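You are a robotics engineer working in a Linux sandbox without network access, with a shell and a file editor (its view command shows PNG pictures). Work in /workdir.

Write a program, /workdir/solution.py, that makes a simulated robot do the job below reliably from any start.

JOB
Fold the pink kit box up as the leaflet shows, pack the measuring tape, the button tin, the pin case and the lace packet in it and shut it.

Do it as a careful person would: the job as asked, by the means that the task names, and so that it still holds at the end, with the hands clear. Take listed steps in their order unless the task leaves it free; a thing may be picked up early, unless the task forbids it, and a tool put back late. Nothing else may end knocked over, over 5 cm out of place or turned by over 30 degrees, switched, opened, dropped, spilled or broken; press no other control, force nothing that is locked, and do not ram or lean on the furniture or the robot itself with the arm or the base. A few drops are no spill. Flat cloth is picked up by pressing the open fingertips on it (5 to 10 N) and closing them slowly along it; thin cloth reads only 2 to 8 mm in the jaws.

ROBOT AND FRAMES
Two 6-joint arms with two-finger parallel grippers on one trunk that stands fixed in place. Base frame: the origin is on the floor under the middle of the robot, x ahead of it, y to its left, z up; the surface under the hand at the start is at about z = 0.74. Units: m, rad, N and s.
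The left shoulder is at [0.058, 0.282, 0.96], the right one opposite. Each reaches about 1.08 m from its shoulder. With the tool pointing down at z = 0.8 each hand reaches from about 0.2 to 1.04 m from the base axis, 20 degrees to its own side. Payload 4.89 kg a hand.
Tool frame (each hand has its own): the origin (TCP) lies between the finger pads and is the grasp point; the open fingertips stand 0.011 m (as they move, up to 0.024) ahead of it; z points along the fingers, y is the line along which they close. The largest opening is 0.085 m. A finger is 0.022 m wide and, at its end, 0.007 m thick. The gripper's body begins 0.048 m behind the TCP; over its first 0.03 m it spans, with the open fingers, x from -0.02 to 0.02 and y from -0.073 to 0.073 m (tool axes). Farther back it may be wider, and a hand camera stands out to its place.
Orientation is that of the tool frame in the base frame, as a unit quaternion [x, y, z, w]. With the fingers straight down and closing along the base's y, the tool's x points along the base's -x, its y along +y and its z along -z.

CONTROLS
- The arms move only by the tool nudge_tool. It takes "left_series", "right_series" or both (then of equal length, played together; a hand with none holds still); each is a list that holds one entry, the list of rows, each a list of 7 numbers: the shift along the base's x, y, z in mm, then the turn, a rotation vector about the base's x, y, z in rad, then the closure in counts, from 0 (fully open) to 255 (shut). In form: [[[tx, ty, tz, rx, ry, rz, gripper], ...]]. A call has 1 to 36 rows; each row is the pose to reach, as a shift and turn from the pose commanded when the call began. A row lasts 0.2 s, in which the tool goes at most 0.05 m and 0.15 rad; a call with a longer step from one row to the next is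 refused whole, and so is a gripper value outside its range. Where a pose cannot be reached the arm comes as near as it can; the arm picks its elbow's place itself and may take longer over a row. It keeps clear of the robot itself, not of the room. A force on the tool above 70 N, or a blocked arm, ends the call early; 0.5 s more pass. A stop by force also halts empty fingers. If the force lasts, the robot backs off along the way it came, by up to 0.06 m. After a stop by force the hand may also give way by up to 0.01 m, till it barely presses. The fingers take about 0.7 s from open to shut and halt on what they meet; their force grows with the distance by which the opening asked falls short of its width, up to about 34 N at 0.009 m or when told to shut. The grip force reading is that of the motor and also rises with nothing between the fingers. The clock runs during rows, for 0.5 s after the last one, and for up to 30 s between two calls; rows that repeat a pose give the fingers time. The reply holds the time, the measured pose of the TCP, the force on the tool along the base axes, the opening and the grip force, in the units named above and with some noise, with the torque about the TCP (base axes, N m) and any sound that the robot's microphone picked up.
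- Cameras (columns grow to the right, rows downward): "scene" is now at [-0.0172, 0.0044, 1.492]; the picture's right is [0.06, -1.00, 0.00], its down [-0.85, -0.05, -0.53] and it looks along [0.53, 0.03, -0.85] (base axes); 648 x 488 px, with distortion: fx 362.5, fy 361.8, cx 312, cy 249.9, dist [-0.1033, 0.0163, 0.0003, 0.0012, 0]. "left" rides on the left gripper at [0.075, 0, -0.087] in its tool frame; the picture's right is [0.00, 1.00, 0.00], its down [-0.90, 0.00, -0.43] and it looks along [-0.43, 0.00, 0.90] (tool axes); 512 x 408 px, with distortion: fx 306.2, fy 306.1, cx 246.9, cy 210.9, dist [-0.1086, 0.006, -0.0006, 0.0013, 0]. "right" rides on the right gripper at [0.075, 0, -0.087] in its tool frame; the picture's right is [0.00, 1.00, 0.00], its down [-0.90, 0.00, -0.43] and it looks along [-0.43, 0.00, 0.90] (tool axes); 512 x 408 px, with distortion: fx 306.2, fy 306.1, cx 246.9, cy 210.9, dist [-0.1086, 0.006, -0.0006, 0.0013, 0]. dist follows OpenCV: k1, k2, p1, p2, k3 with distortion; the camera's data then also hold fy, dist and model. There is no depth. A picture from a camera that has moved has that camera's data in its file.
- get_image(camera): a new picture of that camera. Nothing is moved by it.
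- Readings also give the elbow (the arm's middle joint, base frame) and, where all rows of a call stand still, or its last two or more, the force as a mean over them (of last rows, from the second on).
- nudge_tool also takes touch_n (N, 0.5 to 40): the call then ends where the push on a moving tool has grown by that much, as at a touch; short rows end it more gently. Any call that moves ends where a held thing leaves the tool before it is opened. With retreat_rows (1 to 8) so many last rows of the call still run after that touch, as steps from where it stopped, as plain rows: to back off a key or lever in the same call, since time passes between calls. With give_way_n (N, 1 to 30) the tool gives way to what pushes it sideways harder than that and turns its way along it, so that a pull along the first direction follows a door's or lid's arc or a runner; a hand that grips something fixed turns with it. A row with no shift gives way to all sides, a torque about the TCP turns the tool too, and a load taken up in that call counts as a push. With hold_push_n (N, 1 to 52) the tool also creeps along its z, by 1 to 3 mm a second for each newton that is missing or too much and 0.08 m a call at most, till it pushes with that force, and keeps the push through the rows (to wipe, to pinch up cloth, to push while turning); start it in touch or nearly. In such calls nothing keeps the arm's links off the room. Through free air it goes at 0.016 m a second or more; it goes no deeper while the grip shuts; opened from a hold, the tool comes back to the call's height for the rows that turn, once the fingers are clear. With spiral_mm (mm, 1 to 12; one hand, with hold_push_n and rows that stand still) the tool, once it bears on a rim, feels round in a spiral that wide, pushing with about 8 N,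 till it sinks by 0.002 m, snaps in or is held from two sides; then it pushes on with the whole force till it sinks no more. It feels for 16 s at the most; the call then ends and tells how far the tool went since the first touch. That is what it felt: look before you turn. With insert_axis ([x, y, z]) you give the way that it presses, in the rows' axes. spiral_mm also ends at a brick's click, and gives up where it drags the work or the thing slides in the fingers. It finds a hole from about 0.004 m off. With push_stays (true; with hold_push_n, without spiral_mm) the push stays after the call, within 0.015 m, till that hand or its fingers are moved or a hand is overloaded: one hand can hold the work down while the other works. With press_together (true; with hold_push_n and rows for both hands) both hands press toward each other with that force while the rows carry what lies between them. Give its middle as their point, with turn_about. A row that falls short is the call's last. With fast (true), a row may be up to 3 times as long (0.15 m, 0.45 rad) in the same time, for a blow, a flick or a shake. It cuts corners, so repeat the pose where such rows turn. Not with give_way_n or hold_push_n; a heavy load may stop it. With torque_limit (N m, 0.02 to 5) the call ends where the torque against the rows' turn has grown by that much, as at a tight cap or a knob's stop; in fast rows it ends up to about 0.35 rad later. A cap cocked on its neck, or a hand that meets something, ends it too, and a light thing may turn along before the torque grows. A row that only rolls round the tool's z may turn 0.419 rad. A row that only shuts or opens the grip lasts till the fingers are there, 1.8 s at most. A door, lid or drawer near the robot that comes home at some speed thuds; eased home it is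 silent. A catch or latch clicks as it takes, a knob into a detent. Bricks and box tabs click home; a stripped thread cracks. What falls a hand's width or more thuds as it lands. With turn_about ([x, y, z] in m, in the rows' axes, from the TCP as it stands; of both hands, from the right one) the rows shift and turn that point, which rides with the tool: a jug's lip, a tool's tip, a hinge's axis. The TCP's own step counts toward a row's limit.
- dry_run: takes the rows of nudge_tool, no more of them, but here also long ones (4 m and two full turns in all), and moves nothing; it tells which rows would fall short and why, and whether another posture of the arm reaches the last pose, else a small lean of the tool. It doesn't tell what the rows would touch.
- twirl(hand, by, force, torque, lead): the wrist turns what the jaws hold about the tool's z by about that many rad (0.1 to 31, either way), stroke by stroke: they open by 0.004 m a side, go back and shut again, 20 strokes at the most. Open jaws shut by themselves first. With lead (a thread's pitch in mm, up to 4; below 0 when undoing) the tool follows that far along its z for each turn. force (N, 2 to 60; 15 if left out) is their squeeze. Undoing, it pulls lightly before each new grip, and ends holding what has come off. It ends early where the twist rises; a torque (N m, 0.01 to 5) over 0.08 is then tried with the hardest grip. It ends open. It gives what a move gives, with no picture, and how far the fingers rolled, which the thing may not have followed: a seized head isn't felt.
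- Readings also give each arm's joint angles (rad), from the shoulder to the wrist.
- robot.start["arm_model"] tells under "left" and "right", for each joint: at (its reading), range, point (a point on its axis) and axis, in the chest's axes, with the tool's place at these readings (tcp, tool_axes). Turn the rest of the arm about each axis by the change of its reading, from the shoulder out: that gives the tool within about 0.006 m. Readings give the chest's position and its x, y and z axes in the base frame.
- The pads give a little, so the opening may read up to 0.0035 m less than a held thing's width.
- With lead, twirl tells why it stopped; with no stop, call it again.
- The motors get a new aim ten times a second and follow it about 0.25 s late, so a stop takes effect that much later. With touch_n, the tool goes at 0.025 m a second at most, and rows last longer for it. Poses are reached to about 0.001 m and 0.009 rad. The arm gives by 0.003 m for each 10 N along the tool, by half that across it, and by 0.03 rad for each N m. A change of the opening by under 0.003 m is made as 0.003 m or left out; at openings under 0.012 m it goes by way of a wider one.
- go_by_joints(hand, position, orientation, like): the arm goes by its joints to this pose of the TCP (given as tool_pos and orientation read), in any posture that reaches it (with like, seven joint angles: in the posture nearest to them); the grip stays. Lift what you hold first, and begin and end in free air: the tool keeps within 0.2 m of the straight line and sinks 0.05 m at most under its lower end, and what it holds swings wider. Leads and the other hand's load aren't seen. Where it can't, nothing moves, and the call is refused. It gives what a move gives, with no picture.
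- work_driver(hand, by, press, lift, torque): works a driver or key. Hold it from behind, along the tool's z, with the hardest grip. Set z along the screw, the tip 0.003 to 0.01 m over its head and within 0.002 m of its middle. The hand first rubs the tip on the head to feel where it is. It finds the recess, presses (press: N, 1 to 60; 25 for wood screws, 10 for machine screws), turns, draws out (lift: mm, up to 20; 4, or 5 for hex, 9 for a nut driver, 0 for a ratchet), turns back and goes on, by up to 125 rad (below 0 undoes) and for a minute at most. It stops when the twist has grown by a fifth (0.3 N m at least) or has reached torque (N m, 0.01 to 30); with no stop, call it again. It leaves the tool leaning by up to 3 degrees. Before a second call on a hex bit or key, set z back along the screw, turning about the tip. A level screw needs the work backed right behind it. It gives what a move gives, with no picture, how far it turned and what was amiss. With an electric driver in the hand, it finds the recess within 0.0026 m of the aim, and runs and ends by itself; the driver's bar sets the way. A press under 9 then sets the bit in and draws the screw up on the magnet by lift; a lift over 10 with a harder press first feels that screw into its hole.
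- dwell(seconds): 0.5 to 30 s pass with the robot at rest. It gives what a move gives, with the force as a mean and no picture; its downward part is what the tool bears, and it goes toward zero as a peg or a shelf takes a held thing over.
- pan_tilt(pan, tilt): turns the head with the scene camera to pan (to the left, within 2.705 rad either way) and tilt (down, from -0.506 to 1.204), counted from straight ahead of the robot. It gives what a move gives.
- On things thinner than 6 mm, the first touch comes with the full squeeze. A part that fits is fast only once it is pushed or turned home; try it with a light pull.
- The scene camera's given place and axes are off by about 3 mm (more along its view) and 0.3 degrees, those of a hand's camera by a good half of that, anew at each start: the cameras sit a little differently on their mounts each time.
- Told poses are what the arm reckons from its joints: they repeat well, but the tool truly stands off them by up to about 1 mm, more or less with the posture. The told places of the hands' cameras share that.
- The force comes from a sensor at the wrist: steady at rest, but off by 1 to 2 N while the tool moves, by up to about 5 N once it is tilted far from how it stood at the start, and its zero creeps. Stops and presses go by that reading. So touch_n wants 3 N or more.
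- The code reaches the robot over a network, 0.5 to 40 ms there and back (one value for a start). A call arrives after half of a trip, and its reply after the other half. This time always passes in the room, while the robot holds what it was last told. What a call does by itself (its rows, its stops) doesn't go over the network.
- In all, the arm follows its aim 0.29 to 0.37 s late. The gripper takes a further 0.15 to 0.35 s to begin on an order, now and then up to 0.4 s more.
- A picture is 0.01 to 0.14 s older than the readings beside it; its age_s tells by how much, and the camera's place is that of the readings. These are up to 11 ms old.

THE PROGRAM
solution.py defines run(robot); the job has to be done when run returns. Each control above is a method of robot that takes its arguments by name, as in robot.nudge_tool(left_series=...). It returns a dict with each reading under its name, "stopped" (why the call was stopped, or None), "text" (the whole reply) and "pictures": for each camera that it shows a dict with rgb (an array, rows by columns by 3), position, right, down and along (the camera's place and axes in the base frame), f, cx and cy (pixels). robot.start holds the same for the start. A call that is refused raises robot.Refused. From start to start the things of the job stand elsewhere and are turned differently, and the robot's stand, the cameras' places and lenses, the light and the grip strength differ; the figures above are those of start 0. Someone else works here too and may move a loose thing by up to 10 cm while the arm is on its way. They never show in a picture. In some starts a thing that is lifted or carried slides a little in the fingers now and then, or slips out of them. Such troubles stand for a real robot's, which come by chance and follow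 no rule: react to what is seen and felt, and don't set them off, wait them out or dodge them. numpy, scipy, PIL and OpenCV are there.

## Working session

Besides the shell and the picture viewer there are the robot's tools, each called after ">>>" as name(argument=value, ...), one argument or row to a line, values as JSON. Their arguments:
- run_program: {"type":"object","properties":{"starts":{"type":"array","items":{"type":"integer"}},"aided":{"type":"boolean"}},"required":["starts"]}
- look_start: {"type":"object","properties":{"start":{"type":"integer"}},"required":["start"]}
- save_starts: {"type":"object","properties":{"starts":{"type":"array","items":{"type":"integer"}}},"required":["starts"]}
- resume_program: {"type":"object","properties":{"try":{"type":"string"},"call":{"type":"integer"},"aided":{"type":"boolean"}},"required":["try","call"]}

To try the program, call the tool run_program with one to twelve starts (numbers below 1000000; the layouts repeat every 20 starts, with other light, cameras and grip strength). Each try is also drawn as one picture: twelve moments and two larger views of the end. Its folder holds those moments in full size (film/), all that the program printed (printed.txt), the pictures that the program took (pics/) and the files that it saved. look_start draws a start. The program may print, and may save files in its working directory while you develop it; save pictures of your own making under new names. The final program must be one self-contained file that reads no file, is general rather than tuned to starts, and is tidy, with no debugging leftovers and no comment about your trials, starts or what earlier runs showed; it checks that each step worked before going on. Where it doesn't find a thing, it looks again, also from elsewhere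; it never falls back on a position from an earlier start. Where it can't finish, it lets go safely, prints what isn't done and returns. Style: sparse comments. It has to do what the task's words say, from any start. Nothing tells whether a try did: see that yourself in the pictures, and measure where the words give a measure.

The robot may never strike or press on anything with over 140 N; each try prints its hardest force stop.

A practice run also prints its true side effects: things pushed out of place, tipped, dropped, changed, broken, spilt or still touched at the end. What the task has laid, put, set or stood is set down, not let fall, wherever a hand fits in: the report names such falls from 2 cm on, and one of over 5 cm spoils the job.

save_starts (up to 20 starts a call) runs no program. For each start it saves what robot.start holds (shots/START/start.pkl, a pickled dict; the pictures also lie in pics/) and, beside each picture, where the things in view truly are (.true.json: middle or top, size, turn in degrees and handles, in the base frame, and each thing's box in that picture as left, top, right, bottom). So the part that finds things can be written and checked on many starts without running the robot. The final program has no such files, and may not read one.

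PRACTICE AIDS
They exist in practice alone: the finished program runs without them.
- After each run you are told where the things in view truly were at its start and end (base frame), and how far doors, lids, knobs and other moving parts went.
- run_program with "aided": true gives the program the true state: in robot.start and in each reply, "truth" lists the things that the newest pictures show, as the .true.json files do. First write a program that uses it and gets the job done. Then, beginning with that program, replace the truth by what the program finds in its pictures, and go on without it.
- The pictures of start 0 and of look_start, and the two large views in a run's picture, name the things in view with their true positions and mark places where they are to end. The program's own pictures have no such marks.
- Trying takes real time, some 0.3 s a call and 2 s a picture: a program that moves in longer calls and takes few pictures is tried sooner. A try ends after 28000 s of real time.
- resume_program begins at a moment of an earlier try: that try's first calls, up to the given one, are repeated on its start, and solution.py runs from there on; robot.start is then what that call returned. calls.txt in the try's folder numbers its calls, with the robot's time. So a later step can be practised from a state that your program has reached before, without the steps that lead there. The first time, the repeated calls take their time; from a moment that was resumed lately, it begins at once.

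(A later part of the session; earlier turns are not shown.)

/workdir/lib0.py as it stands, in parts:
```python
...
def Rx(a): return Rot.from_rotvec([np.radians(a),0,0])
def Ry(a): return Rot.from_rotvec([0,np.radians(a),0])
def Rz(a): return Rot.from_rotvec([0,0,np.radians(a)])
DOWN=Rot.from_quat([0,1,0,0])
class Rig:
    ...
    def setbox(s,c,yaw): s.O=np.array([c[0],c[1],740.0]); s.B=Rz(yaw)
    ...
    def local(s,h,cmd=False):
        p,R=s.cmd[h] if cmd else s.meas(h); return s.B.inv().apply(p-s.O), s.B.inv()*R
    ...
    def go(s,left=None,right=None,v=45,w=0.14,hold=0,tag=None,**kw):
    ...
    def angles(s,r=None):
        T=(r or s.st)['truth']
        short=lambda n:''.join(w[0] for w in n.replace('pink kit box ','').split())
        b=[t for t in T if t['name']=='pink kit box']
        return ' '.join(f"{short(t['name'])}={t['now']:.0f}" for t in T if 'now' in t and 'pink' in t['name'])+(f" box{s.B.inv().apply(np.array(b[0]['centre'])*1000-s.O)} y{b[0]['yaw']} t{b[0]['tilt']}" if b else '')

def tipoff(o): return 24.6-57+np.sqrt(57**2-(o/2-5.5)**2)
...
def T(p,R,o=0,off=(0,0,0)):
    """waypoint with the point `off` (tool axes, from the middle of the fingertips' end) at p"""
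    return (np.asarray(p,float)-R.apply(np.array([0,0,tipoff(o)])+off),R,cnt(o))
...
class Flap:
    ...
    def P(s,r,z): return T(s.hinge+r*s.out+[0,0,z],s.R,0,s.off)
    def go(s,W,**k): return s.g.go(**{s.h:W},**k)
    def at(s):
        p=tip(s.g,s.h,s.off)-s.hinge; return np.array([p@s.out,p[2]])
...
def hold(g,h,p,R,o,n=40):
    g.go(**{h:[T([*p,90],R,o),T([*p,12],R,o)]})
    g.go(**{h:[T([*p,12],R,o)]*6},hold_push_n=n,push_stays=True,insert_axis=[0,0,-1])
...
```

```bash
cd /workdir; ls; cat lib0.py; echo ------; cat e_sides.py; echo -----; cat e.py; cat tools.py
```

```text
e.py
e_sides.py
lib0.py
pics
runs
shots
solution.py
start0
tools.py
import numpy as np, cv2, pickle
from scipy.spatial.transform import Rotation as Rot, Slerp
np.set_printoptions(precision=1, suppress=True, linewidth=200)
HANDS=('left','right')
def unit(v):
    v=np.asarray(v,float); return v/np.linalg.norm(v)
def frame(z,x):
    z=unit(z); x=np.asarray(x,float); x=unit(x-z*(x@z)); return Rot.from_matrix(np.stack([x,np.cross(z,x),z],1))
def Rx(a): return Rot.from_rotvec([np.radians(a),0,0])
def Ry(a): return Rot.from_rotvec([0,np.radians(a),0])
def Rz(a): return Rot.from_rotvec([0,0,np.radians(a)])
DOWN=Rot.from_quat([0,1,0,0])
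class Rig:
    def __init__(s,robot):
        s.robot=robot; s.st=dict(robot.start); s.cmd={}; s.grip={h:0 for h in HANDS}; s.T={}; s.n=0
        for h in HANDS: s.sync(h)
        s.O=np.zeros(3); s.B=Rot.identity()
        s.note(robot.start)
    def note(s,r):
        s.st.update(r)
        for t in r.get('truth',[]) or []: s.T[t['name'].replace('pink kit box','').strip() or 'box']=t
    def meas(s,h): return np.array(s.st[h+'_tool_pos'])*1000, Rot.from_quat(s.st[h+'_orientation'])
    def sync(s,h): s.cmd[h]=s.meas(h)
    def setbox(s,c,yaw): s.O=np.array([c[0],c[1],740.0]); s.B=Rz(yaw)
    def W(s,p,R): return s.O+s.B.apply(p), s.B*R
    def local(s,h,cmd=False):
        p,R=s.cmd[h] if cmd else s.meas(h); return s.B.inv().apply(p-s.O), s.B.inv()*R
    def force(s,h): return s.B.inv().apply(s.st.get(h+'_mean force') if s.hasmean.get(h) else s.st[h+'_contact_force'])
    def rows(s,h,wps,v,w):
        p0,R0=s.cmd[h]; g0=s.grip[h]; out=[]
        for wp in wps:
            p,R=s.W(wp[0],wp[1]); g=wp[2] if len(wp)>2 and wp[2] is not None else g0
            rv=(R*R0.inv()).as_rotvec()
            n=max(1,int(np.ceil(max(np.linalg.norm(p-p0)/v,np.linalg.norm(rv)/w))))
            for k in range(1,n+1): out.append((p0+(p-p0)*k/n,Rot.from_rotvec(rv*k/n)*R0,g))
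            p0,R0,g0=p,R,g
        return out
    def go(s,left=None,right=None,v=45,w=0.14,hold=0,tag=None,**kw):
        plan={h:s.rows(h,x,v,w) for h,x in (('left',left),('right',right)) if x}
        n=max(map(len,plan.values()))+hold
        for h in plan: plan[h]+= [plan[h][-1]]*(n-len(plan[h]))
        for i in range(0,n,36):
            a={}
            for h in plan:
                p0,R0=s.cmd[h]
                a[h+'_series']=[[[*map(float,p-p0),*map(float,(R*R0.inv()).as_rotvec()),int(g)] for p,R,g in plan[h][i:i+36]]]
            r=s.robot.nudge_tool(**a,**kw); s.n+=1
            s.hasmean={h:(h+'_mean force') in r for h in HANDS}
            s.note(r)
            for h in plan:
                p,R,g=plan[h][i:i+36][-1]; s.cmd[h]=(p,R); s.grip[h]=g
                if r['stopped'] or 'hold_push_n' in kw or 'give_way_n' in kw: s.sync(h)
            extra=[l for l in r['text'].split('\n') if not l.startswith(('t:','left_','right_','chest','head')) and 'joints allow' not in l]
            extra=[e[:160] for e in extra if 'as much as was asked' not in e and 'stops so far' not in e]
            if extra: print('  !',s.n,extra)
            if r['stopped']: break
        for h in plan:
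            err=np.linalg.norm(s.cmd[h][0]-s.meas(h)[0]); ea=(s.cmd[h][1]*s.meas(h)[1].inv()).magnitude()
            if err>8 or ea>0.05: print('  OFF',s.n,h,round(err,1),round(ea,3))
        if tag: print(s.n,tag,*[f"{h[0]} p{s.local(h)[0]} F{s.force(h)} o{s.st[h+'_opening']*1000:.1f}" for h in plan])
        return r
    def snap(s,c,name=None):
        r=s.robot.get_image(camera=c); s.n+=1; s.note(r)
        if name: pickle.dump(r,open(name+'.pkl','wb'))
        return r
    def angles(s,r=None):
        T=(r or s.st)['truth']
        short=lambda n:''.join(w[0] for w in n.replace('pink kit box ','').split())
        b=[t for t in T if t['name']=='pink kit box']
        return ' '.join(f"{short(t['name'])}={t['now']:.0f}" for t in T if 'now' in t and 'pink' in t['name'])+(f" box{s.B.inv().apply(np.array(b[0]['centre'])*1000-s.O)} y{b[0]['yaw']} t{b[0]['tilt']}" if b else '')

def tipoff(o): return 24.6-57+np.sqrt(57**2-(o/2-5.5)**2)
def cnt(o): return int(round(255*(1-o/85.3)))
def T(p,R,o=0,off=(0,0,0)):
    """waypoint with the point `off` (tool axes, from the middle of the fingertips' end) at p"""
    return (np.asarray(p,float)-R.apply(np.array([0,0,tipoff(o)])+off),R,cnt(o))
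def tip(g,h,off=(0,0,0),cmd=False):
    p,R=g.local(h,cmd); return p+R.apply(np.array([0,0,tipoff(85.3*(1-g.grip[h]/255))])+off)
def cs(a): return np.cos(np.radians(a)),np.sin(np.radians(a))
class Flap:
    def __init__(s,g,h,name,edge,out,L,R):
        s.g,s.h,s.name,s.L,s.R=g,h,name,L,R
        s.out=np.array([*out,0.]); s.hinge=np.array([*edge,0.])-L*s.out
        s.off=np.array([-11*np.sign(R.apply([1,0,0])@s.out),0,0])
    def P(s,r,z): return T(s.hinge+r*s.out+[0,0,z],s.R,0,s.off)
    def go(s,W,**k): return s.g.go(**{s.h:W},**k)
    def at(s):
        p=tip(s.g,s.h,s.off)-s.hinge; return np.array([p@s.out,p[2]])
    def rep(s,t): print(s.name,t,s.at(),s.g.force(s.h),s.g.T[s.name]['now'] if s.name in s.g.T else None)
    def push(s): return s.g.force(s.h)@s.out
    def lift(s,top=40,d=7,step=10):
        L=s.L
        for attempt in range(3):
            s.go([s.P(L+6,6)])
            s.go([s.P(L+6,-5)],v=5,touch_n=4); z=s.at()[1]
            s.go([s.P(L+6,z+0.7),s.P(L-6,z+0.7)],v=4,touch_n=4); r=s.at()[0]
            s.hinge=s.hinge+(r-L)*s.out+[0,0,z]
            s.go([s.P(L,-0.5),s.P(L-d,-0.5)],hold=1); s.rep('push')
            for a in range(step,top+1,step):
                s.go([s.P((L-d)*cs(a)[0],(L-d/2)*cs(a)[1])])
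                if s.push()<2: break
            s.rep('lift')
            ok=s.push()>=2
            s.go([s.P(L+4,L*cs(top)[1]-4),s.P(L+4,3)],v=12)
            if ok: return
    def path(s,a0,a1):
        W=[];L=s.L
        for a in list(range(a0,a1,10))+[a1]:
            c,n=cs(a)
            W.append(s.P(L*c+1.5*n,max(1.5,1.5+L*n-1.5*c-12)) if a<=90 else s.P((L-11)*c+1.5*n,1.5+(L-11)*n-1.5*c))
        return W

def hold(g,h,p,R,o,n=40):
    g.go(**{h:[T([*p,90],R,o),T([*p,12],R,o)]})
    g.go(**{h:[T([*p,12],R,o)]*6},hold_push_n=n,push_stays=True,insert_axis=[0,0,-1])
def unhold(g,h,dz=90):
    p,R=g.local(h); g.sync(h); g.go(**{h:[(p+[0,0,dz],R)]})
def ear_path(sg,eg,b0,b1,z=20,r=40,lean=4):
    W=[]
    for b in np.linspace(b0,b1,int(abs(b1-b0)/15)+2):
        c,n=cs(b); d=np.array([-sg*n,eg*c]); nr=np.array([sg*c,eg*n])
        p=np.array([sg*(91.5+lean),eg*78])+r*d+nr*(1.4+11*abs(c)+7*abs(n))
        W.append(T([*p,z],DOWN))
    return W
def ear(g,h,sg,eg,peak=160,hold=5):
    W=ear_path(sg,eg,-22,peak)
    g.go(**{h:[(W[0][0]+[0,0,60],DOWN,255)]+W},v=30,hold=hold)
    a=g.angles()
    W=ear_path(sg,eg,peak,60)
    g.go(**{h:W+[(W[-1][0]+[0,0,60],DOWN,255)]},v=30)
    print('ear',sg,eg,a,'\n     ',g.angles())
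def truthbox(g):
    b=g.T['box']; g.setbox(np.array(b['centre'])*1000,b['yaw'])
------
def run(robot):
    g=Rig(robot); g.setbox([456.5,212],5.0)
    RH=Rx(35)*Rz(90)*DOWN
    g.go(left=[T([-150,25,100],DOWN)],right=[T([0,-55,120],RH,50)])
    hold(g,'right',(0,-55),RH,50,45)
    for name,sg in [('left side',-1),('right side',1)]:
        f=Flap(g,'left',name,(sg*139.5,25),(sg,0),48,DOWN)
        f.go([f.P(54,80)])
        f.lift()
        f.go(f.path(20,152),v=10,hold=30); f.rep('over')
        f.go(f.path(60,152)[::-1]+[f.P(25,80)],v=15); f.rep('rest')
    for sg in (1,-1): ear(g,'left',sg,1)
    g.go(left=[T([-50,150,150],DOWN)])
    unhold(g,'right')
    LH=Rx(-35)*Rz(-90)*DOWN
    g.go(right=[T([-110,-115,100],DOWN)],left=[T([0,15,120],LH,50)])
    hold(g,'left',(0,15),LH,50,45)
    for sg in (-1,1): ear(g,'right',sg,-1)
    g.go(right=[T([0,-150,120],Rz(90)*DOWN)])
    g.snap('right','s1');print('     ',g.angles(),g.st['t'])
-----
def run(robot):
    g=Rig(robot); g.setbox([456.5,212],5.0)
    RH=Rx(35)*Rz(90)*DOWN
    g.go(left=[T([-150,25,100],DOWN)],right=[T([0,-55,120],RH,50)])
    hold(g,'right',(0,-55),RH,50,45)
    s=Flap(g,'left','left side',(-139.5,25),(-1,0),48,DOWN); L=48
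    s.go([s.P(54,60),s.P(L+6,4)])
    for v in [1.5,1.5,2,3]:
        r=s.go([s.P(L+6,-3)],v=v,touch_n=4); print(v,r['stopped'][:70],g.st['t'],s.at(),g.force('left'))
        s.go([s.P(L+6,4)])
    s.go([s.P(L+6,-3)],v=1.5,touch_n=4);z=s.at()[1]
    s.go([s.P(L+6,z+0.7),s.P(L-6,z+0.7)],v=2,touch_n=4); r=s.at()[0]; s.rep('edge')
    s.hinge=s.hinge+(r-L)*s.out+[0,0,z]
    for d in [1,3,5,7]:
        s.go([s.P(L-d,-0.3)],v=1,hold=1); s.rep('push%d'%d)
        if s.push()>17: break
import pickle,cv2,numpy as np,json
def project(pic,P):
    P=np.asarray(P,float); d=P-np.asarray(pic['position'])
    z=d@np.asarray(pic['along']); x=d@np.asarray(pic['right'])/z; y=d@np.asarray(pic['down'])/z
    k1,k2,p1,p2,k3=pic['dist']; r2=x*x+y*y; r2c=np.minimum(r2,2.0); g=1+k1*r2c+k2*r2c**2
    xd=x*g+2*p1*x*y+p2*(r2+2*x*x); yd=y*g+p1*(r2+2*y*y)+2*p2*x*y
    return np.stack([pic['f']*xd+pic['cx'],pic['fy']*yd+pic['cy']],-1)
def rectify(pic,c,yaw,xr,yr,res,z):
    xs=np.arange(xr[1],xr[0],-res); ys=np.arange(yr[1],yr[0],-res)
    X,Y=np.meshgrid(xs,ys,indexing='ij'); ca,sa=np.cos(yaw),np.sin(yaw)
    P=np.stack([c[0]+ca*X-sa*Y,c[1]+sa*X+ca*Y,X*0+z],-1)
    uv=project(pic,P).astype(np.float32)
    return cv2.remap(pic['rgb'],uv[...,0],uv[...,1],cv2.INTER_CUBIC)
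```

View /workdir/start0/pics/000_scene.png

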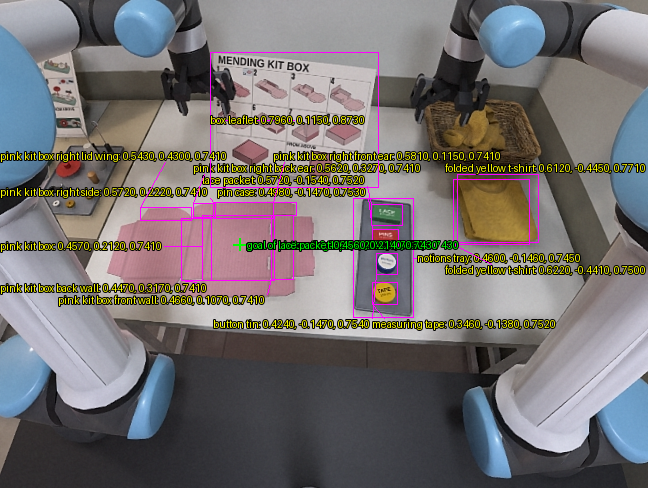

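```bash
cd /workdir; ls pics runs; cat runs/018_start0/printed.txt | head -60; cat runs/018_start0/calls.txt | cut -c1-200
```

```text
pics:
a.png
all0.png
all1.png
box.png
leaf.png

runs:
002_start0
003_start0
004_start0
005_start0
006_start0
007_start0
008_start0
009_start0
010_start0
011_start0
012_start0
013_start0
014_start0
015_start0
016_start0
017_start0
018_start0
1.5 stopped in row 5 (left hand): the force on the tool changed by as much 9.3 [54.4 -0.7] [-0.2  0.   0.5]
1.5 stopped in row 5 (left hand): the force on the tool changed by as much 11.9 [54.4 -0.6] [-0.2 -0.5  1. ]
2 stopped in row 4 (left hand): the force on the tool changed by as much 14.2 [54.2  0.2] [-0.9 -0.5  0. ]
3 stopped in row 3 (left hand): the force on the tool changed by as much 16.4 [54.1 -0.4] [-0.9 -0.5  0. ]
left side edge [42.   0.3] [-1.2  0.2  0.3] 0.0
left side push1 [47.  -0.1] [-2. -0.  1.] -0.0
left side push3 [45.4 -0.3] [-1.4  0.2  0.3] -0.0
left side push5 [43.5 -0.2] [-3.4 -0.2  3.5] -0.0
left side push7 [41.4 -0.1] [-3.3 -0.   3.1] -0.0
1 3.3 s nudge_tool
2 4.6 s nudge_tool
3 6.4 s nudge_tool
4 7.7 s nudge_tool
5 9.3 s nudge_tool
6 10.2 s nudge_tool
7 11.9 s nudge_tool
8 12.7 s nudge_tool
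9 14.2 s nudge_tool
10 15.1 s nudge_tool
11 16.4 s nudge_tool
12 17.8 s nudge_tool
13 19.3 s nudge_tool
14 21.4 s nudge_tool
15 22.6 s nudge_tool
16 24.1 s nudge_tool
17 25.4 s nudge_tool
18 26.8 s nudge_tool
```

View /workdir/pics/leaf.png

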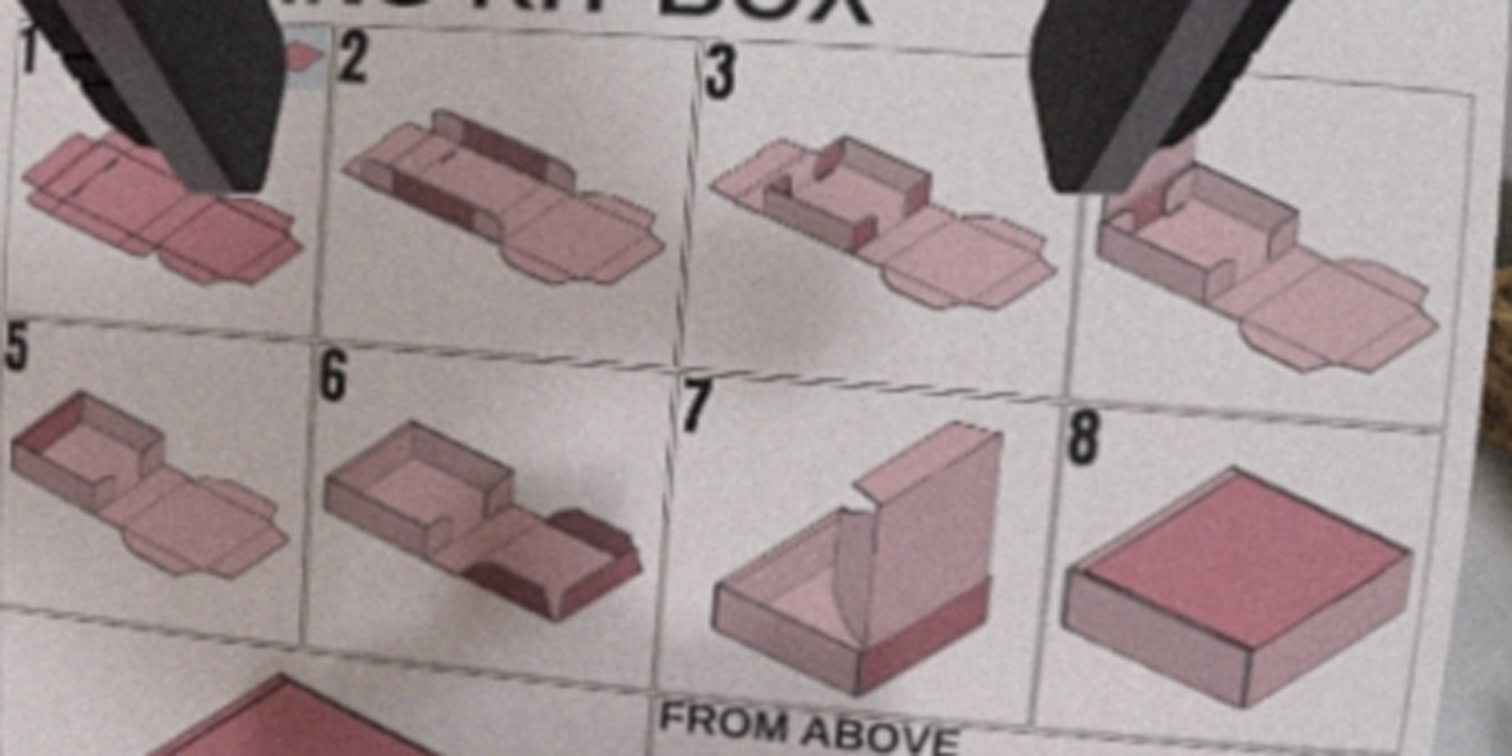

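View /workdir/pics/box.png

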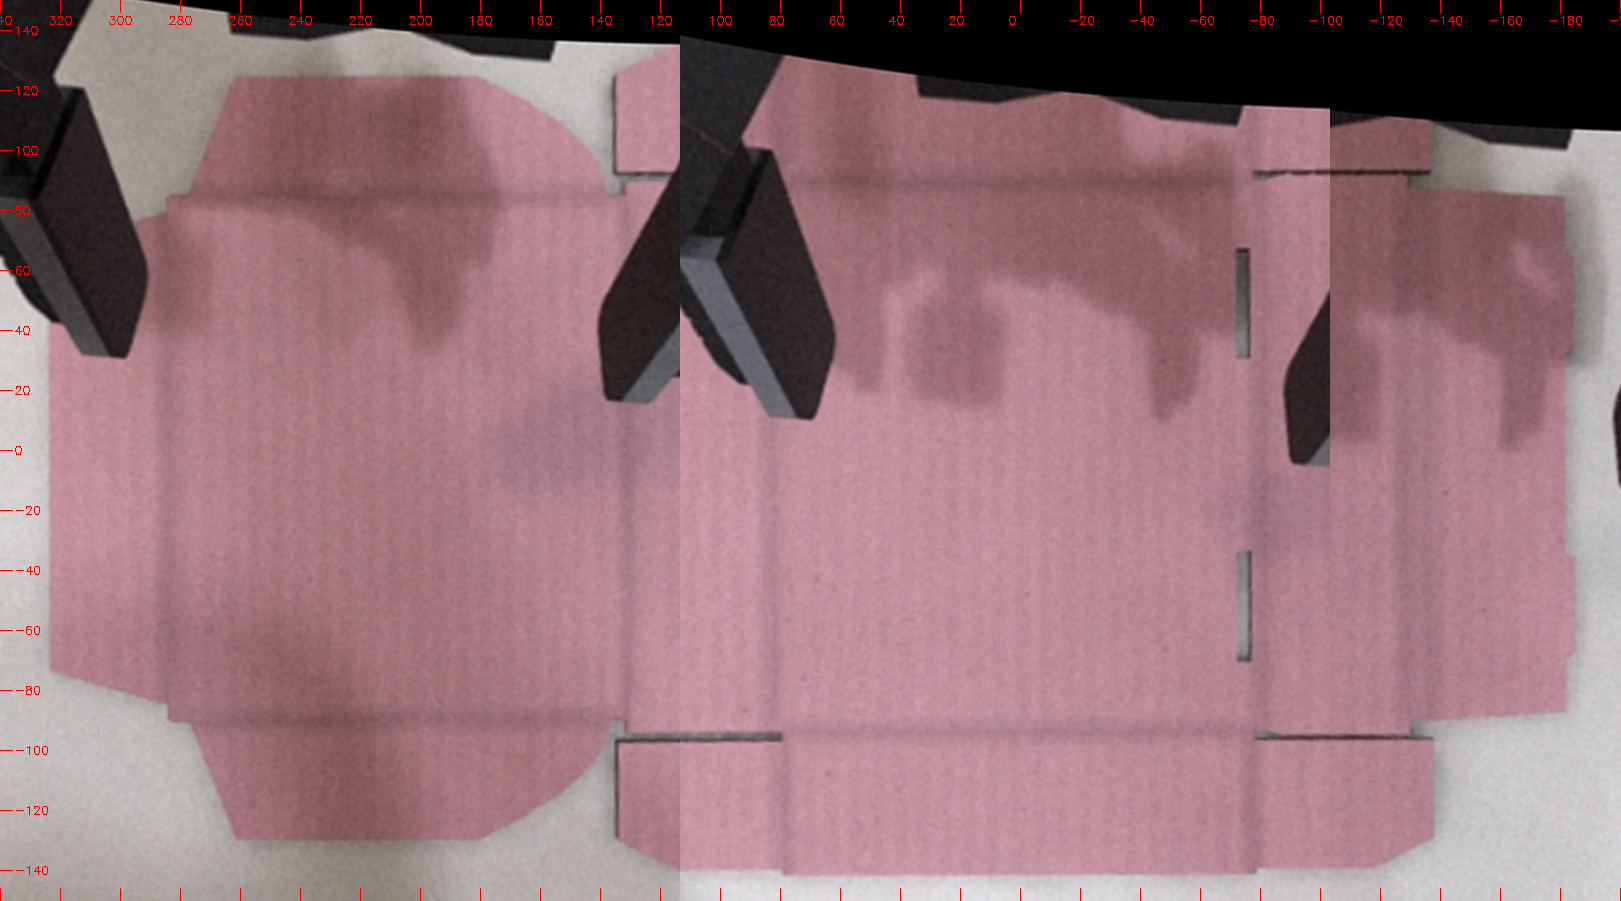

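```bash
cd /workdir; ls runs/018_start0 runs/018_start0/film; cat runs/017_start0/printed.txt | head -40
```

```text
runs/018_start0:
calls.txt
film
film.png
pics
printed.txt
solution.py

runs/018_start0/film:
00_0s.png
01_0s.png
02_6s.png
03_6s.png
04_12s.png
05_12s.png
06_18s.png
07_18s.png
08_24s.png
09_24s.png
10_27s.png
11_27s.png
6.4 [  1.  -66.7  25.3] [-3.7, 1.6, 45.3] [-0.04, 0.66, 0.02] 0.0531 [0.2, -0.1, 0.0]
7.4 [  1.  -66.7  25.3] [-3.6, 1.6, 45.3] [-0.04, 0.67, 0.06] 0.0531 [0.1, -0.3, -0.3]
8.4 [  1.1 -66.7  25.3] [-3.5, 1.7, 45.3] [-0.06, 0.68, 0.07] 0.0531 [0.2, -0.2, 0.0]
9.4 [  1.1 -66.7  25.3] [-3.7, 1.7, 45.2] [-0.05, 0.65, 0.07] 0.0531 [0.2, -0.2, 0.0]
10.4 [  1.1 -66.7  25.3] [-3.5, 1.3, 45.4] [-0.03, 0.68, 0.11] 0.0531 [0.0, -0.1, -0.1]
12.7 [  1.1 -66.7  25.3] [-4.1, 2.0, 45.5]
  ! 5 ['stopped in row 3 (left hand): the force on the tool passed its limit at 70 N (the readings are from after the stop); the commanded pose is now the measured one']
stopped in row 3 (left hand): the force on the tool passed its limit at 70 N (the readings are from after the stop); the commanded pose is now the measured one 14.0 [54.  -0.8] [  1.1 -67.4  26.5] [-0.7, -1.1, 4.8]
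  ! 7 ['stopped in row 3 (left hand): the force on the tool passed its limit at 70 N (the readings are from after the stop); the commanded pose is now the measured one']
stopped in row 3 (left hand): the force on the tool passed its limit at 70 N (the readings are from after the stop); the commanded pose is now the measured one 16.2 [54.1 -0.4] [  0.8 -67.3  26.8] [0.5, 1.1, -0.3]
  ! 9 ['stopped in row 3 (left hand): the force on the tool passed its limit at 70 N (the readings are from after the stop); the commanded pose is now the measured one']
stopped in row 3 (left hand): the force on the tool passed its limit at 70 N (the readings are from after the stop); the commanded pose is now the measured one 18.3 [53.6 -0.3] [  1.4 -67.1  26.7] [0.1, 1.9, 1.7]
```

```bash
cd /workdir; cat > e.py <<'EOF'
def run(robot):
    g=Rig(robot); g.setbox([456.5,212],5.0)
    RH=Rx(35)*Rz(90)*DOWN
    def lg(t): print(t,g.st['t'],'hold',g.local('right')[0],g.st['right_contact_force'],'lift',s.at(),g.st['left_contact_force'],g.T['left side']['now'] if 'left side' in g.T else None)
    s=Flap(g,'left','left side',(-139.5,25),(-1,0),48,DOWN); L=48
    g.go(left=[s.P(54,60),s.P(L+6,4)],right=[T([0,-55,120],RH,50)])
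    hold(g,'right',(0,-55),RH,50,40); lg('held')
    s.go([s.P(L+6,3)]); lg('move')
    s.go([s.P(L+6,-3)],v=1.5,touch_n=4);z=s.at()[1]; lg('touch')
    s.go([s.P(L+3,z+0.7)],v=2); lg('near')
    ax=list(g.B.apply([1,0,0]))
    s.go([s.P(L+3,z+0.3)]*4,hold_push_n=16,insert_axis=ax); lg('push')
    r=s.at()[0]
    s.go([s.P(r,z+10)],v=2,hold_push_n=16,insert_axis=ax); lg('up10')
    r=s.at()[0]
    s.go([s.P(r,z+20)],v=2,hold_push_n=16,insert_axis=ax); lg('up20')
    print(g.angles())
EOF
cat lib0.py e.py > solution.py
```

```text
(no output)
```

>>> run_program(
  starts=[0],
  aided=true,
)

```text
start 0: the program ran to its end; ended at 15 s after 9 calls; force stops 0; side effects: kit box is still touched; picture: runs/019_start0/film.png
truly, at the start (base frame, m): pink kit box middle [0.457, 0.212, 0.741], turned 5.0 degrees; measuring tape middle [0.346, -0.138, 0.752], turned -74.0 degrees; pink kit box inside top [0.456, 0.214, 0.743], turned 5.0 degrees; button tin middle [0.424, -0.147, 0.754], turned -102.0 degrees; pin case middle [0.498, -0.147, 0.753], turned -90.0 degrees; lace packet middle [0.572, -0.154, 0.752], turned -97.0 degrees; pink kit box right side middle [0.572, 0.222, 0.741], turned to 0.0 degrees (shut 90.0, open 0.0); pink kit box right back ear middle [0.562, 0.327, 0.741], turned to 0.0 degrees (shut 90.0, open 0.0); box leaflet middle [0.796, 0.115, 0.873], turned -98.0 degrees; pink kit box right front ear middle [0.581, 0.115, 0.741], turned to -0.0 degrees (shut 90.0, open 0.0); pink kit box right lid wing middle [0.543, 0.43, 0.741], turned to 0.0 degrees (shut 90.0, open 0.0); folded yellow t-shirt middle [0.612, -0.445, 0.771], turned -89.0 degrees; pink kit box back wall middle [0.447, 0.317, 0.741], turned to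 -0.0 degrees (shut 90.0, open 0.0); notions tray middle [0.46, -0.146, 0.745], turned -94.0 degrees; folded yellow t-shirt middle [0.622, -0.441, 0.75], turned -91.0 degrees; pink kit box front wall middle [0.466, 0.107, 0.741], turned to -0.0 degrees (shut 90.0, open 0.0)
truly, at the end (base frame, m): pink kit box middle [0.461, 0.212, 0.741], turned 4.0 degrees; measuring tape middle [0.346, -0.138, 0.752], turned -74.0 degrees; pink kit box inside top [0.461, 0.213, 0.743], turned 4.0 degrees; button tin middle [0.424, -0.147, 0.754], turned -102.0 degrees; pin case middle [0.498, -0.147, 0.753], turned -90.0 degrees; pink kit box front wall middle [0.468, 0.106, 0.742], turned to 0.1 degrees (shut 90.0, open 0.0); pink kit box left side middle [0.346, 0.203, 0.741], turned to 0.0 degrees (shut 90.0, open 0.0); pink kit box wall top middle [0.47, 0.079, 0.742], turned to -0.0 degrees (shut 90.0, open 0.0); pink kit box inner wall middle [0.472, 0.052, 0.742], turned to -0.0 degrees (shut 90.0, open 0.0); pink kit box left back ear middle [0.338, 0.308, 0.742], turned to 0.0 degrees (shut 90.0, open 0.0); pink kit box left front ear middle [0.353, 0.096, 0.742], turned to 0.1 degrees (shut 90.0, open 0.0); pink kit box right front ear middle [0.584, 0.113, 0.742], turned to 0.0 degrees (shut 90.0, open 0.0); pink kit box right side middle [0.576, 0.22, 0.742], turned to 0.1 degrees (shut 90.0, open 0.0); pink kit box back wall middle [0.453, 0.317, 0.741], turned to 0.0 degrees (shut 90.0, open 0.0); pink kit box left lid wing middle [0.341, 0.413, 0.742], turned to 0.0 degrees (shut 90.0, open 0.0); pink kit box right back ear middle [0.569, 0.325, 0.742], turned to 0.0 degrees (shut 90.0, open 0.0)
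truly, parts that move: pink kit box right side turns from 90 (shut) to 0 (open) degrees: 0 at the start, 0 to 0.1 on the way, 0.1 at the end; pink kit box right back ear turns from 90 (shut) to 0 (open) degrees: 0 at the start, 0 to 0 on the way, 0 at the end; pink kit box right front ear turns from 90 (shut) to 0 (open) degrees: -0 at the start, -0 to -0 on the way, 0 at the end; pink kit box right lid wing turns from 90 (shut) to 0 (open) degrees: 0 at the start, 0 to 0 on the way, 0 at the end; pink kit box back wall turns from 90 (shut) to 0 (open) degrees: -0 at the start, -0 to -0 on the way, 0 at the end; pink kit box front wall turns from 90 (shut) to 0 (open) degrees: -0 at the start, -0 to 0.1 on the way, 0.1 at the end; pink kit box left side turns from 90 (shut) to 0 (open) degrees: 0 at the start, 0 to 11.1 on the way, 0 at the end; pink kit box left back ear turns from 90 (shut) to 0 (open) degrees: 0 at the start, 0 to 0 on the way, 0 at the end
held 6.4 hold [  0.8 -66.8  25.2] [-3.3, 1.8, 38.5] lift [54.7  4. ] [-0.1, 0.1, 0.5] 0.0
move 7.3 hold [  0.8 -66.8  25.2] [-3.4, 1.8, 38.7] lift [54.1  3.3] [-0.3, 0.0, 0.6] 0.0
touch 8.8 hold [  0.7 -66.8  25.2] [-2.1, 1.2, 38.0] lift [53.9  0.2] [0.4, -0.7, 0.3] 0.0
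near 9.8 hold [  0.7 -66.8  25.2] [-3.1, 1.4, 38.7] lift [51.2  0.2] [-0.4, -0.1, 0.0] 0.0
push 11.3 hold [  1.8 -67.3  25.2] [-1.1, -0.4, 39.2] lift [45.6 -0.6] [-9.9, 0.4, 2.6] 0.1
up10 13.1 hold [  2.3 -67.6  25.5] [0.5, -0.7, 38.5] lift [43.   8.6] [-13.4, 2.2, -1.8] 11.1
up20 15.0 hold [  2.4 -67.6  25.4] [0.1, -0.5, 38.3] lift [29.7 22.2] [-0.2, -0.1, -0.2] 0.0
fw=0 ls=0 wt=-0 iw=-0 lbe=0 lfe=0 rfe=0 rs=0 bw=0 llw=0 box[ 4.5 -0.4  1. ] y4.0 t0
```

```bash
cd /workdir; cat > e.py <<'EOF'
def run(robot):
    g=Rig(robot); g.setbox([456.5,212],5.0)
    RH=Rx(35)*Rz(90)*DOWN
    L=48; Y=25
    def PP(kind,r,z,t=0):
        if kind=='side':
            R=Ry(-t)*DOWN; return T([-91.5-r,Y,z],R,0,(-11,0,0))
        R=Ry(-t)*Rz(-90)*DOWN; sg=-np.sign(R.apply([0,1,0])[0]); return T([-91.5-r,Y,z],R,85.3,(0,sg*42.65,0))
    def at(kind):
        p,R=g.local('left')
        if kind=='side': q=p+R.apply([-11,0,tipoff(0)])
        else: q=p+R.apply([0,-np.sign(R.apply([0,1,0])[0])*42.65,tipoff(85.3)])
        return np.array([-91.5-q[0],q[2]])
    def lg(kind,t):
        a=g.T['left side']['now']
        print(kind,t,g.st['t'],'hold',g.st['right_contact_force'][2],'tip',at(kind),'F',g.B.inv().apply(g.st['left_contact_force']),'ang',a,'corner z %.1f'%(48*np.sin(np.radians(a))),'boxx %.1f'%bx())
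    def bx(): return g.B.inv().apply(np.array(g.T['box']['centre'])*1000-g.O)[0]
    g.go(left=[PP('side',54,60),PP('side',52,4)],right=[T([0,-55,120],RH,50)])
    hold(g,'right',(0,-55),RH,50,40)
    for kind,t0 in [('side',0),('pad',3)]:
        g.go(left=[PP(kind,54,30,t0),PP(kind,54,4,t0)],hold=2)
        g.go(left=[PP(kind,54,-3,t0)],v=1.5,touch_n=4); z=at(kind)[1]; lg(kind,'touch')
        for d,t1 in [(4,0),(7,0),(7,25)]:
            e=L-bx()
            g.go(left=[PP(kind,e+2,z+2,t0)])
            g.go(left=[PP(kind,e+1,z-0.5,t0),PP(kind,e-d,z-0.5,t0)],v=2.5); lg(kind,'push %d'%d)
            g.go(left=[PP(kind,e-d-1,z+12,max(t0,t1))],v=3,w=0.1); lg(kind,'  lift t%d'%t1)
            robot.dwell(seconds=1); g.go(left=[PP(kind,e-d-1,z+12,max(t0,t1))]); lg(kind,'  later')
            g.go(left=[PP(kind,e+4,z+12,t0)],w=0.14)
EOF
cat lib0.py e.py > solution.py
```

```text
(no output)
```

>>> run_program(
  starts=[0],
  aided=true,
)

```text
start 0: the program ran to its end; ended at 63 s after 43 calls; force stops 1, the hardest at 70 N; side effects: kit box is still touched; picture: runs/020_start0/film.png
truly, at the start (base frame, m): pink kit box middle [0.457, 0.212, 0.741], turned 5.0 degrees; measuring tape middle [0.346, -0.138, 0.752], turned -74.0 degrees; pink kit box inside top [0.456, 0.214, 0.743], turned 5.0 degrees; button tin middle [0.424, -0.147, 0.754], turned -102.0 degrees; pin case middle [0.498, -0.147, 0.753], turned -90.0 degrees; lace packet middle [0.572, -0.154, 0.752], turned -97.0 degrees; pink kit box right side middle [0.572, 0.222, 0.741], turned to 0.0 degrees (shut 90.0, open 0.0); pink kit box right back ear middle [0.562, 0.327, 0.741], turned to 0.0 degrees (shut 90.0, open 0.0); box leaflet middle [0.796, 0.115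, 0.873], turned -98.0 degrees; pink kit box right front ear middle [0.581, 0.115, 0.741], turned to -0.0 degrees (shut 90.0, open 0.0); pink kit box right lid wing middle [0.543, 0.43, 0.741], turned to 0.0 degrees (shut 90.0, open 0.0); folded yellow t-shirt middle [0.612, -0.445, 0.771], turned -89.0 degrees; pink kit box back wall middle [0.447, 0.317, 0.741], turned to -0.0 degrees (shut 90.0, open 0.0); notions tray middle [0.46, -0.146, 0.745], turned -94.0 degrees; folded yellow t-shirt middle [0.622, -0.441, 0.75], turned -91.0 degrees; pink kit box front wall middle [0.466, 0.107, 0.741], turned to -0.0 degrees (shut 90.0, open 0.0)
truly, at the end (base frame, m): pink kit box middle [0.465, 0.212, 0.741], turned 3.0 degrees; measuring tape middle [0.346, -0.138, 0.752], turned -74.0 degrees; pink kit box inside top [0.465, 0.214, 0.743], turned 3.0 degrees; button tin middle [0.424, -0.147, 0.754], turned -102.0 degrees; pin case middle [0.498, -0.147, 0.753], turned -90.0 degrees; pink kit box left side middle [0.349, 0.206, 0.741], turned to 0.0 degrees (shut 90.0, open 0.0); pink kit box front wall middle [0.47, 0.107, 0.742], turned to 0.1 degrees (shut 90.0, open 0.0); pink kit box wall top middle [0.472, 0.079, 0.742], turned to -0.0 degrees (shut 90.0, open 0.0); pink kit box left back ear middle [0.344, 0.311, 0.742], turned to 0.1 degrees (shut 90.0, open 0.0); pink kit box inner wall middle [0.473, 0.052, 0.742], turned to -0.0 degrees (shut 90.0, open 0.0); pink kit box left front ear middle [0.355, 0.099, 0.742], turned to 0.1 degrees (shut 90.0, open 0.0); pink kit box right front ear middle [0.586, 0.111, 0.742], turned to 0.0 degrees (shut 90.0, open 0.0); pink kit box back wall middle [0.459, 0.318, 0.741], turned to -0.0 degrees (shut 90.0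, open 0.0); pink kit box right side middle [0.58, 0.219, 0.742], turned to 0.0 degrees (shut 90.0, open 0.0); pink kit box left lid wing middle [0.348, 0.416, 0.742], turned to 0.0 degrees (shut 90.0, open 0.0); pink kit box right back ear middle [0.574, 0.324, 0.742], turned to 0.0 degrees (shut 90.0, open 0.0)
truly, parts that move: pink kit box right side turns from 90 (shut) to 0 (open) degrees: 0 at the start, 0 to 0 on the way, 0 at the end; pink kit box right back ear turns from 90 (shut) to 0 (open) degrees: 0 at the start, 0 to 0 on the way, 0 at the end; pink kit box right front ear turns from 90 (shut) to 0 (open) degrees: -0 at the start, -0 to -0 on the way, 0 at the end; pink kit box right lid wing turns from 90 (shut) to 0 (open) degrees: 0 at the start, 0 to 0 on the way, 0 at the end; pink kit box back wall turns from 90 (shut) to 0 (open) degrees: -0 at the start, -0 to -0 on the way, -0 at the end; pink kit box front wall turns from 90 (shut) to 0 (open) degrees: -0 at the start, -0 to 0.1 on the way, 0.1 at the end; pink kit box left side turns from 90 (shut) to 0 (open) degrees: 0 at the start, 0 to 12.6 on the way, 0 at the end; pink kit box left back ear turns from 90 (shut) to 0 (open) degrees: 0 at the start, 0 to 0.1 on the way, 0.1 at the end
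side touch 10.4 hold 41.0 tip [53.9 -0.6] F [-0.3 -0.1  0.6] ang 0.0 corner z 0.0 boxx 0.5
side push 4 12.7 hold 40.5 tip [47.6 -0.7] F [-12.7   0.5   6.3] ang 0.0 corner z 0.0 boxx 0.5
side   lift t0 14.4 hold 40.8 tip [45.8  9.7] F [-9.4  0.2 -2.4] ang 12.5 corner z 10.4 boxx 0.5
side   later 16.8 hold 40.8 tip [45.5 10. ] F [-9.   0.6 -1.7] ang 12.6 corner z 10.5 boxx 1.5
side push 7 20.4 hold 40.0 tip [45.9 -0.7] F [-18.    1.9   8.7] ang 0.0 corner z 0.0 boxx 2.5
side   lift t0 22.0 hold 40.0 tip [43.6  9. ] F [-12.8   2.9  -1.7] ang 11.5 corner z 9.6 boxx 3.5
side   later 24.4 hold 39.8 tip [43.3  9. ] F [-12.2   3.5  -1.7] ang 11.6 corner z 9.7 boxx 3.5
side push 7 28.0 hold 39.4 tip [43.7 -0.7] F [-17.8   0.3   7.5] ang 0.0 corner z 0.0 boxx 4.5
  ! 18 ["left hand out of reach, approached as far as the arm can: row 4 (row 4: the arm would meet the robot's body; short by 0.003 m and 0.122 rad)", 'stopped in row 4 (left hand): the force on the tool passed its limit at 70 N (the readings are from after the stop); the commanded pose is now the measured one']
side   lift t25 29.2 hold 4.3 tip [36.5  3.2] F [-0.6  0.1 -0.5] ang 0.0 corner z 0.0 boxx 6.5
  ! 19 ["left hand out of reach, approached as far as the arm can: row 1 (row 1: the arm would meet the robot's body; short by 0.002 m and 0.087 rad)"]
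  OFF 19 left 3.4 0.228
side   later 32.5 hold 3.9 tip [40.4  4.1] F [0.2 0.2 0.1] ang 0.0 corner z 0.0 boxx 6.5
  OFF 20 left 3.3 0.233
  OFF 21 left 2.2 0.232
pad touch 38.7 hold 1.5 tip [54.2  2.8] F [-0.2 -0.2  1.2] ang 0.0 corner z 0.0 boxx 6.6
pad push 4 41.2 hold 1.4 tip [37.9  2.8] F [-2.7  0.   3.7] ang -0.0 corner z -0.0 boxx 6.6
pad   lift t0 42.9 hold 1.4 tip [35.9 14.2] F [-0.6 -0.1 -0.5] ang -0.0 corner z -0.0 boxx 6.6
pad   later 45.2 hold 1.3 tip [35.8 14.1] F [-0.4 -0.4 -0.5] ang -0.0 corner z -0.0 boxx 6.6
pad push 7 48.8 hold 1.2 tip [34.6  2.6] F [-2.4 -0.3  3.3] ang -0.0 corner z -0.0 boxx 7.5
pad   lift t0 50.5 hold 1.3 tip [32.5 14.5] F [-0.1 -0.4 -0.2] ang -0.0 corner z -0.0 boxx 7.5
pad   later 52.9 hold 1.2 tip [32.7 14.3] F [-0.2 -0.4 -0.4] ang -0.0 corner z -0.0 boxx 7.5
pad push 7 56.4 hold 1.4 tip [34.5  2.8] F [-3.1 -0.5  4.3] ang -0.0 corner z -0.0 boxx 8.5
pad   lift t25 59.1 hold 1.2 tip [32.6 14.3] F [-0.1  0.5 -1.3] ang -0.0 corner z -0.0 boxx 8.5
pad   later 61.5 hold 1.4 tip [32.6 14.2] F [ 0.1  0.7 -1.3] ang -0.0 corner z -0.0 boxx 8.5
```

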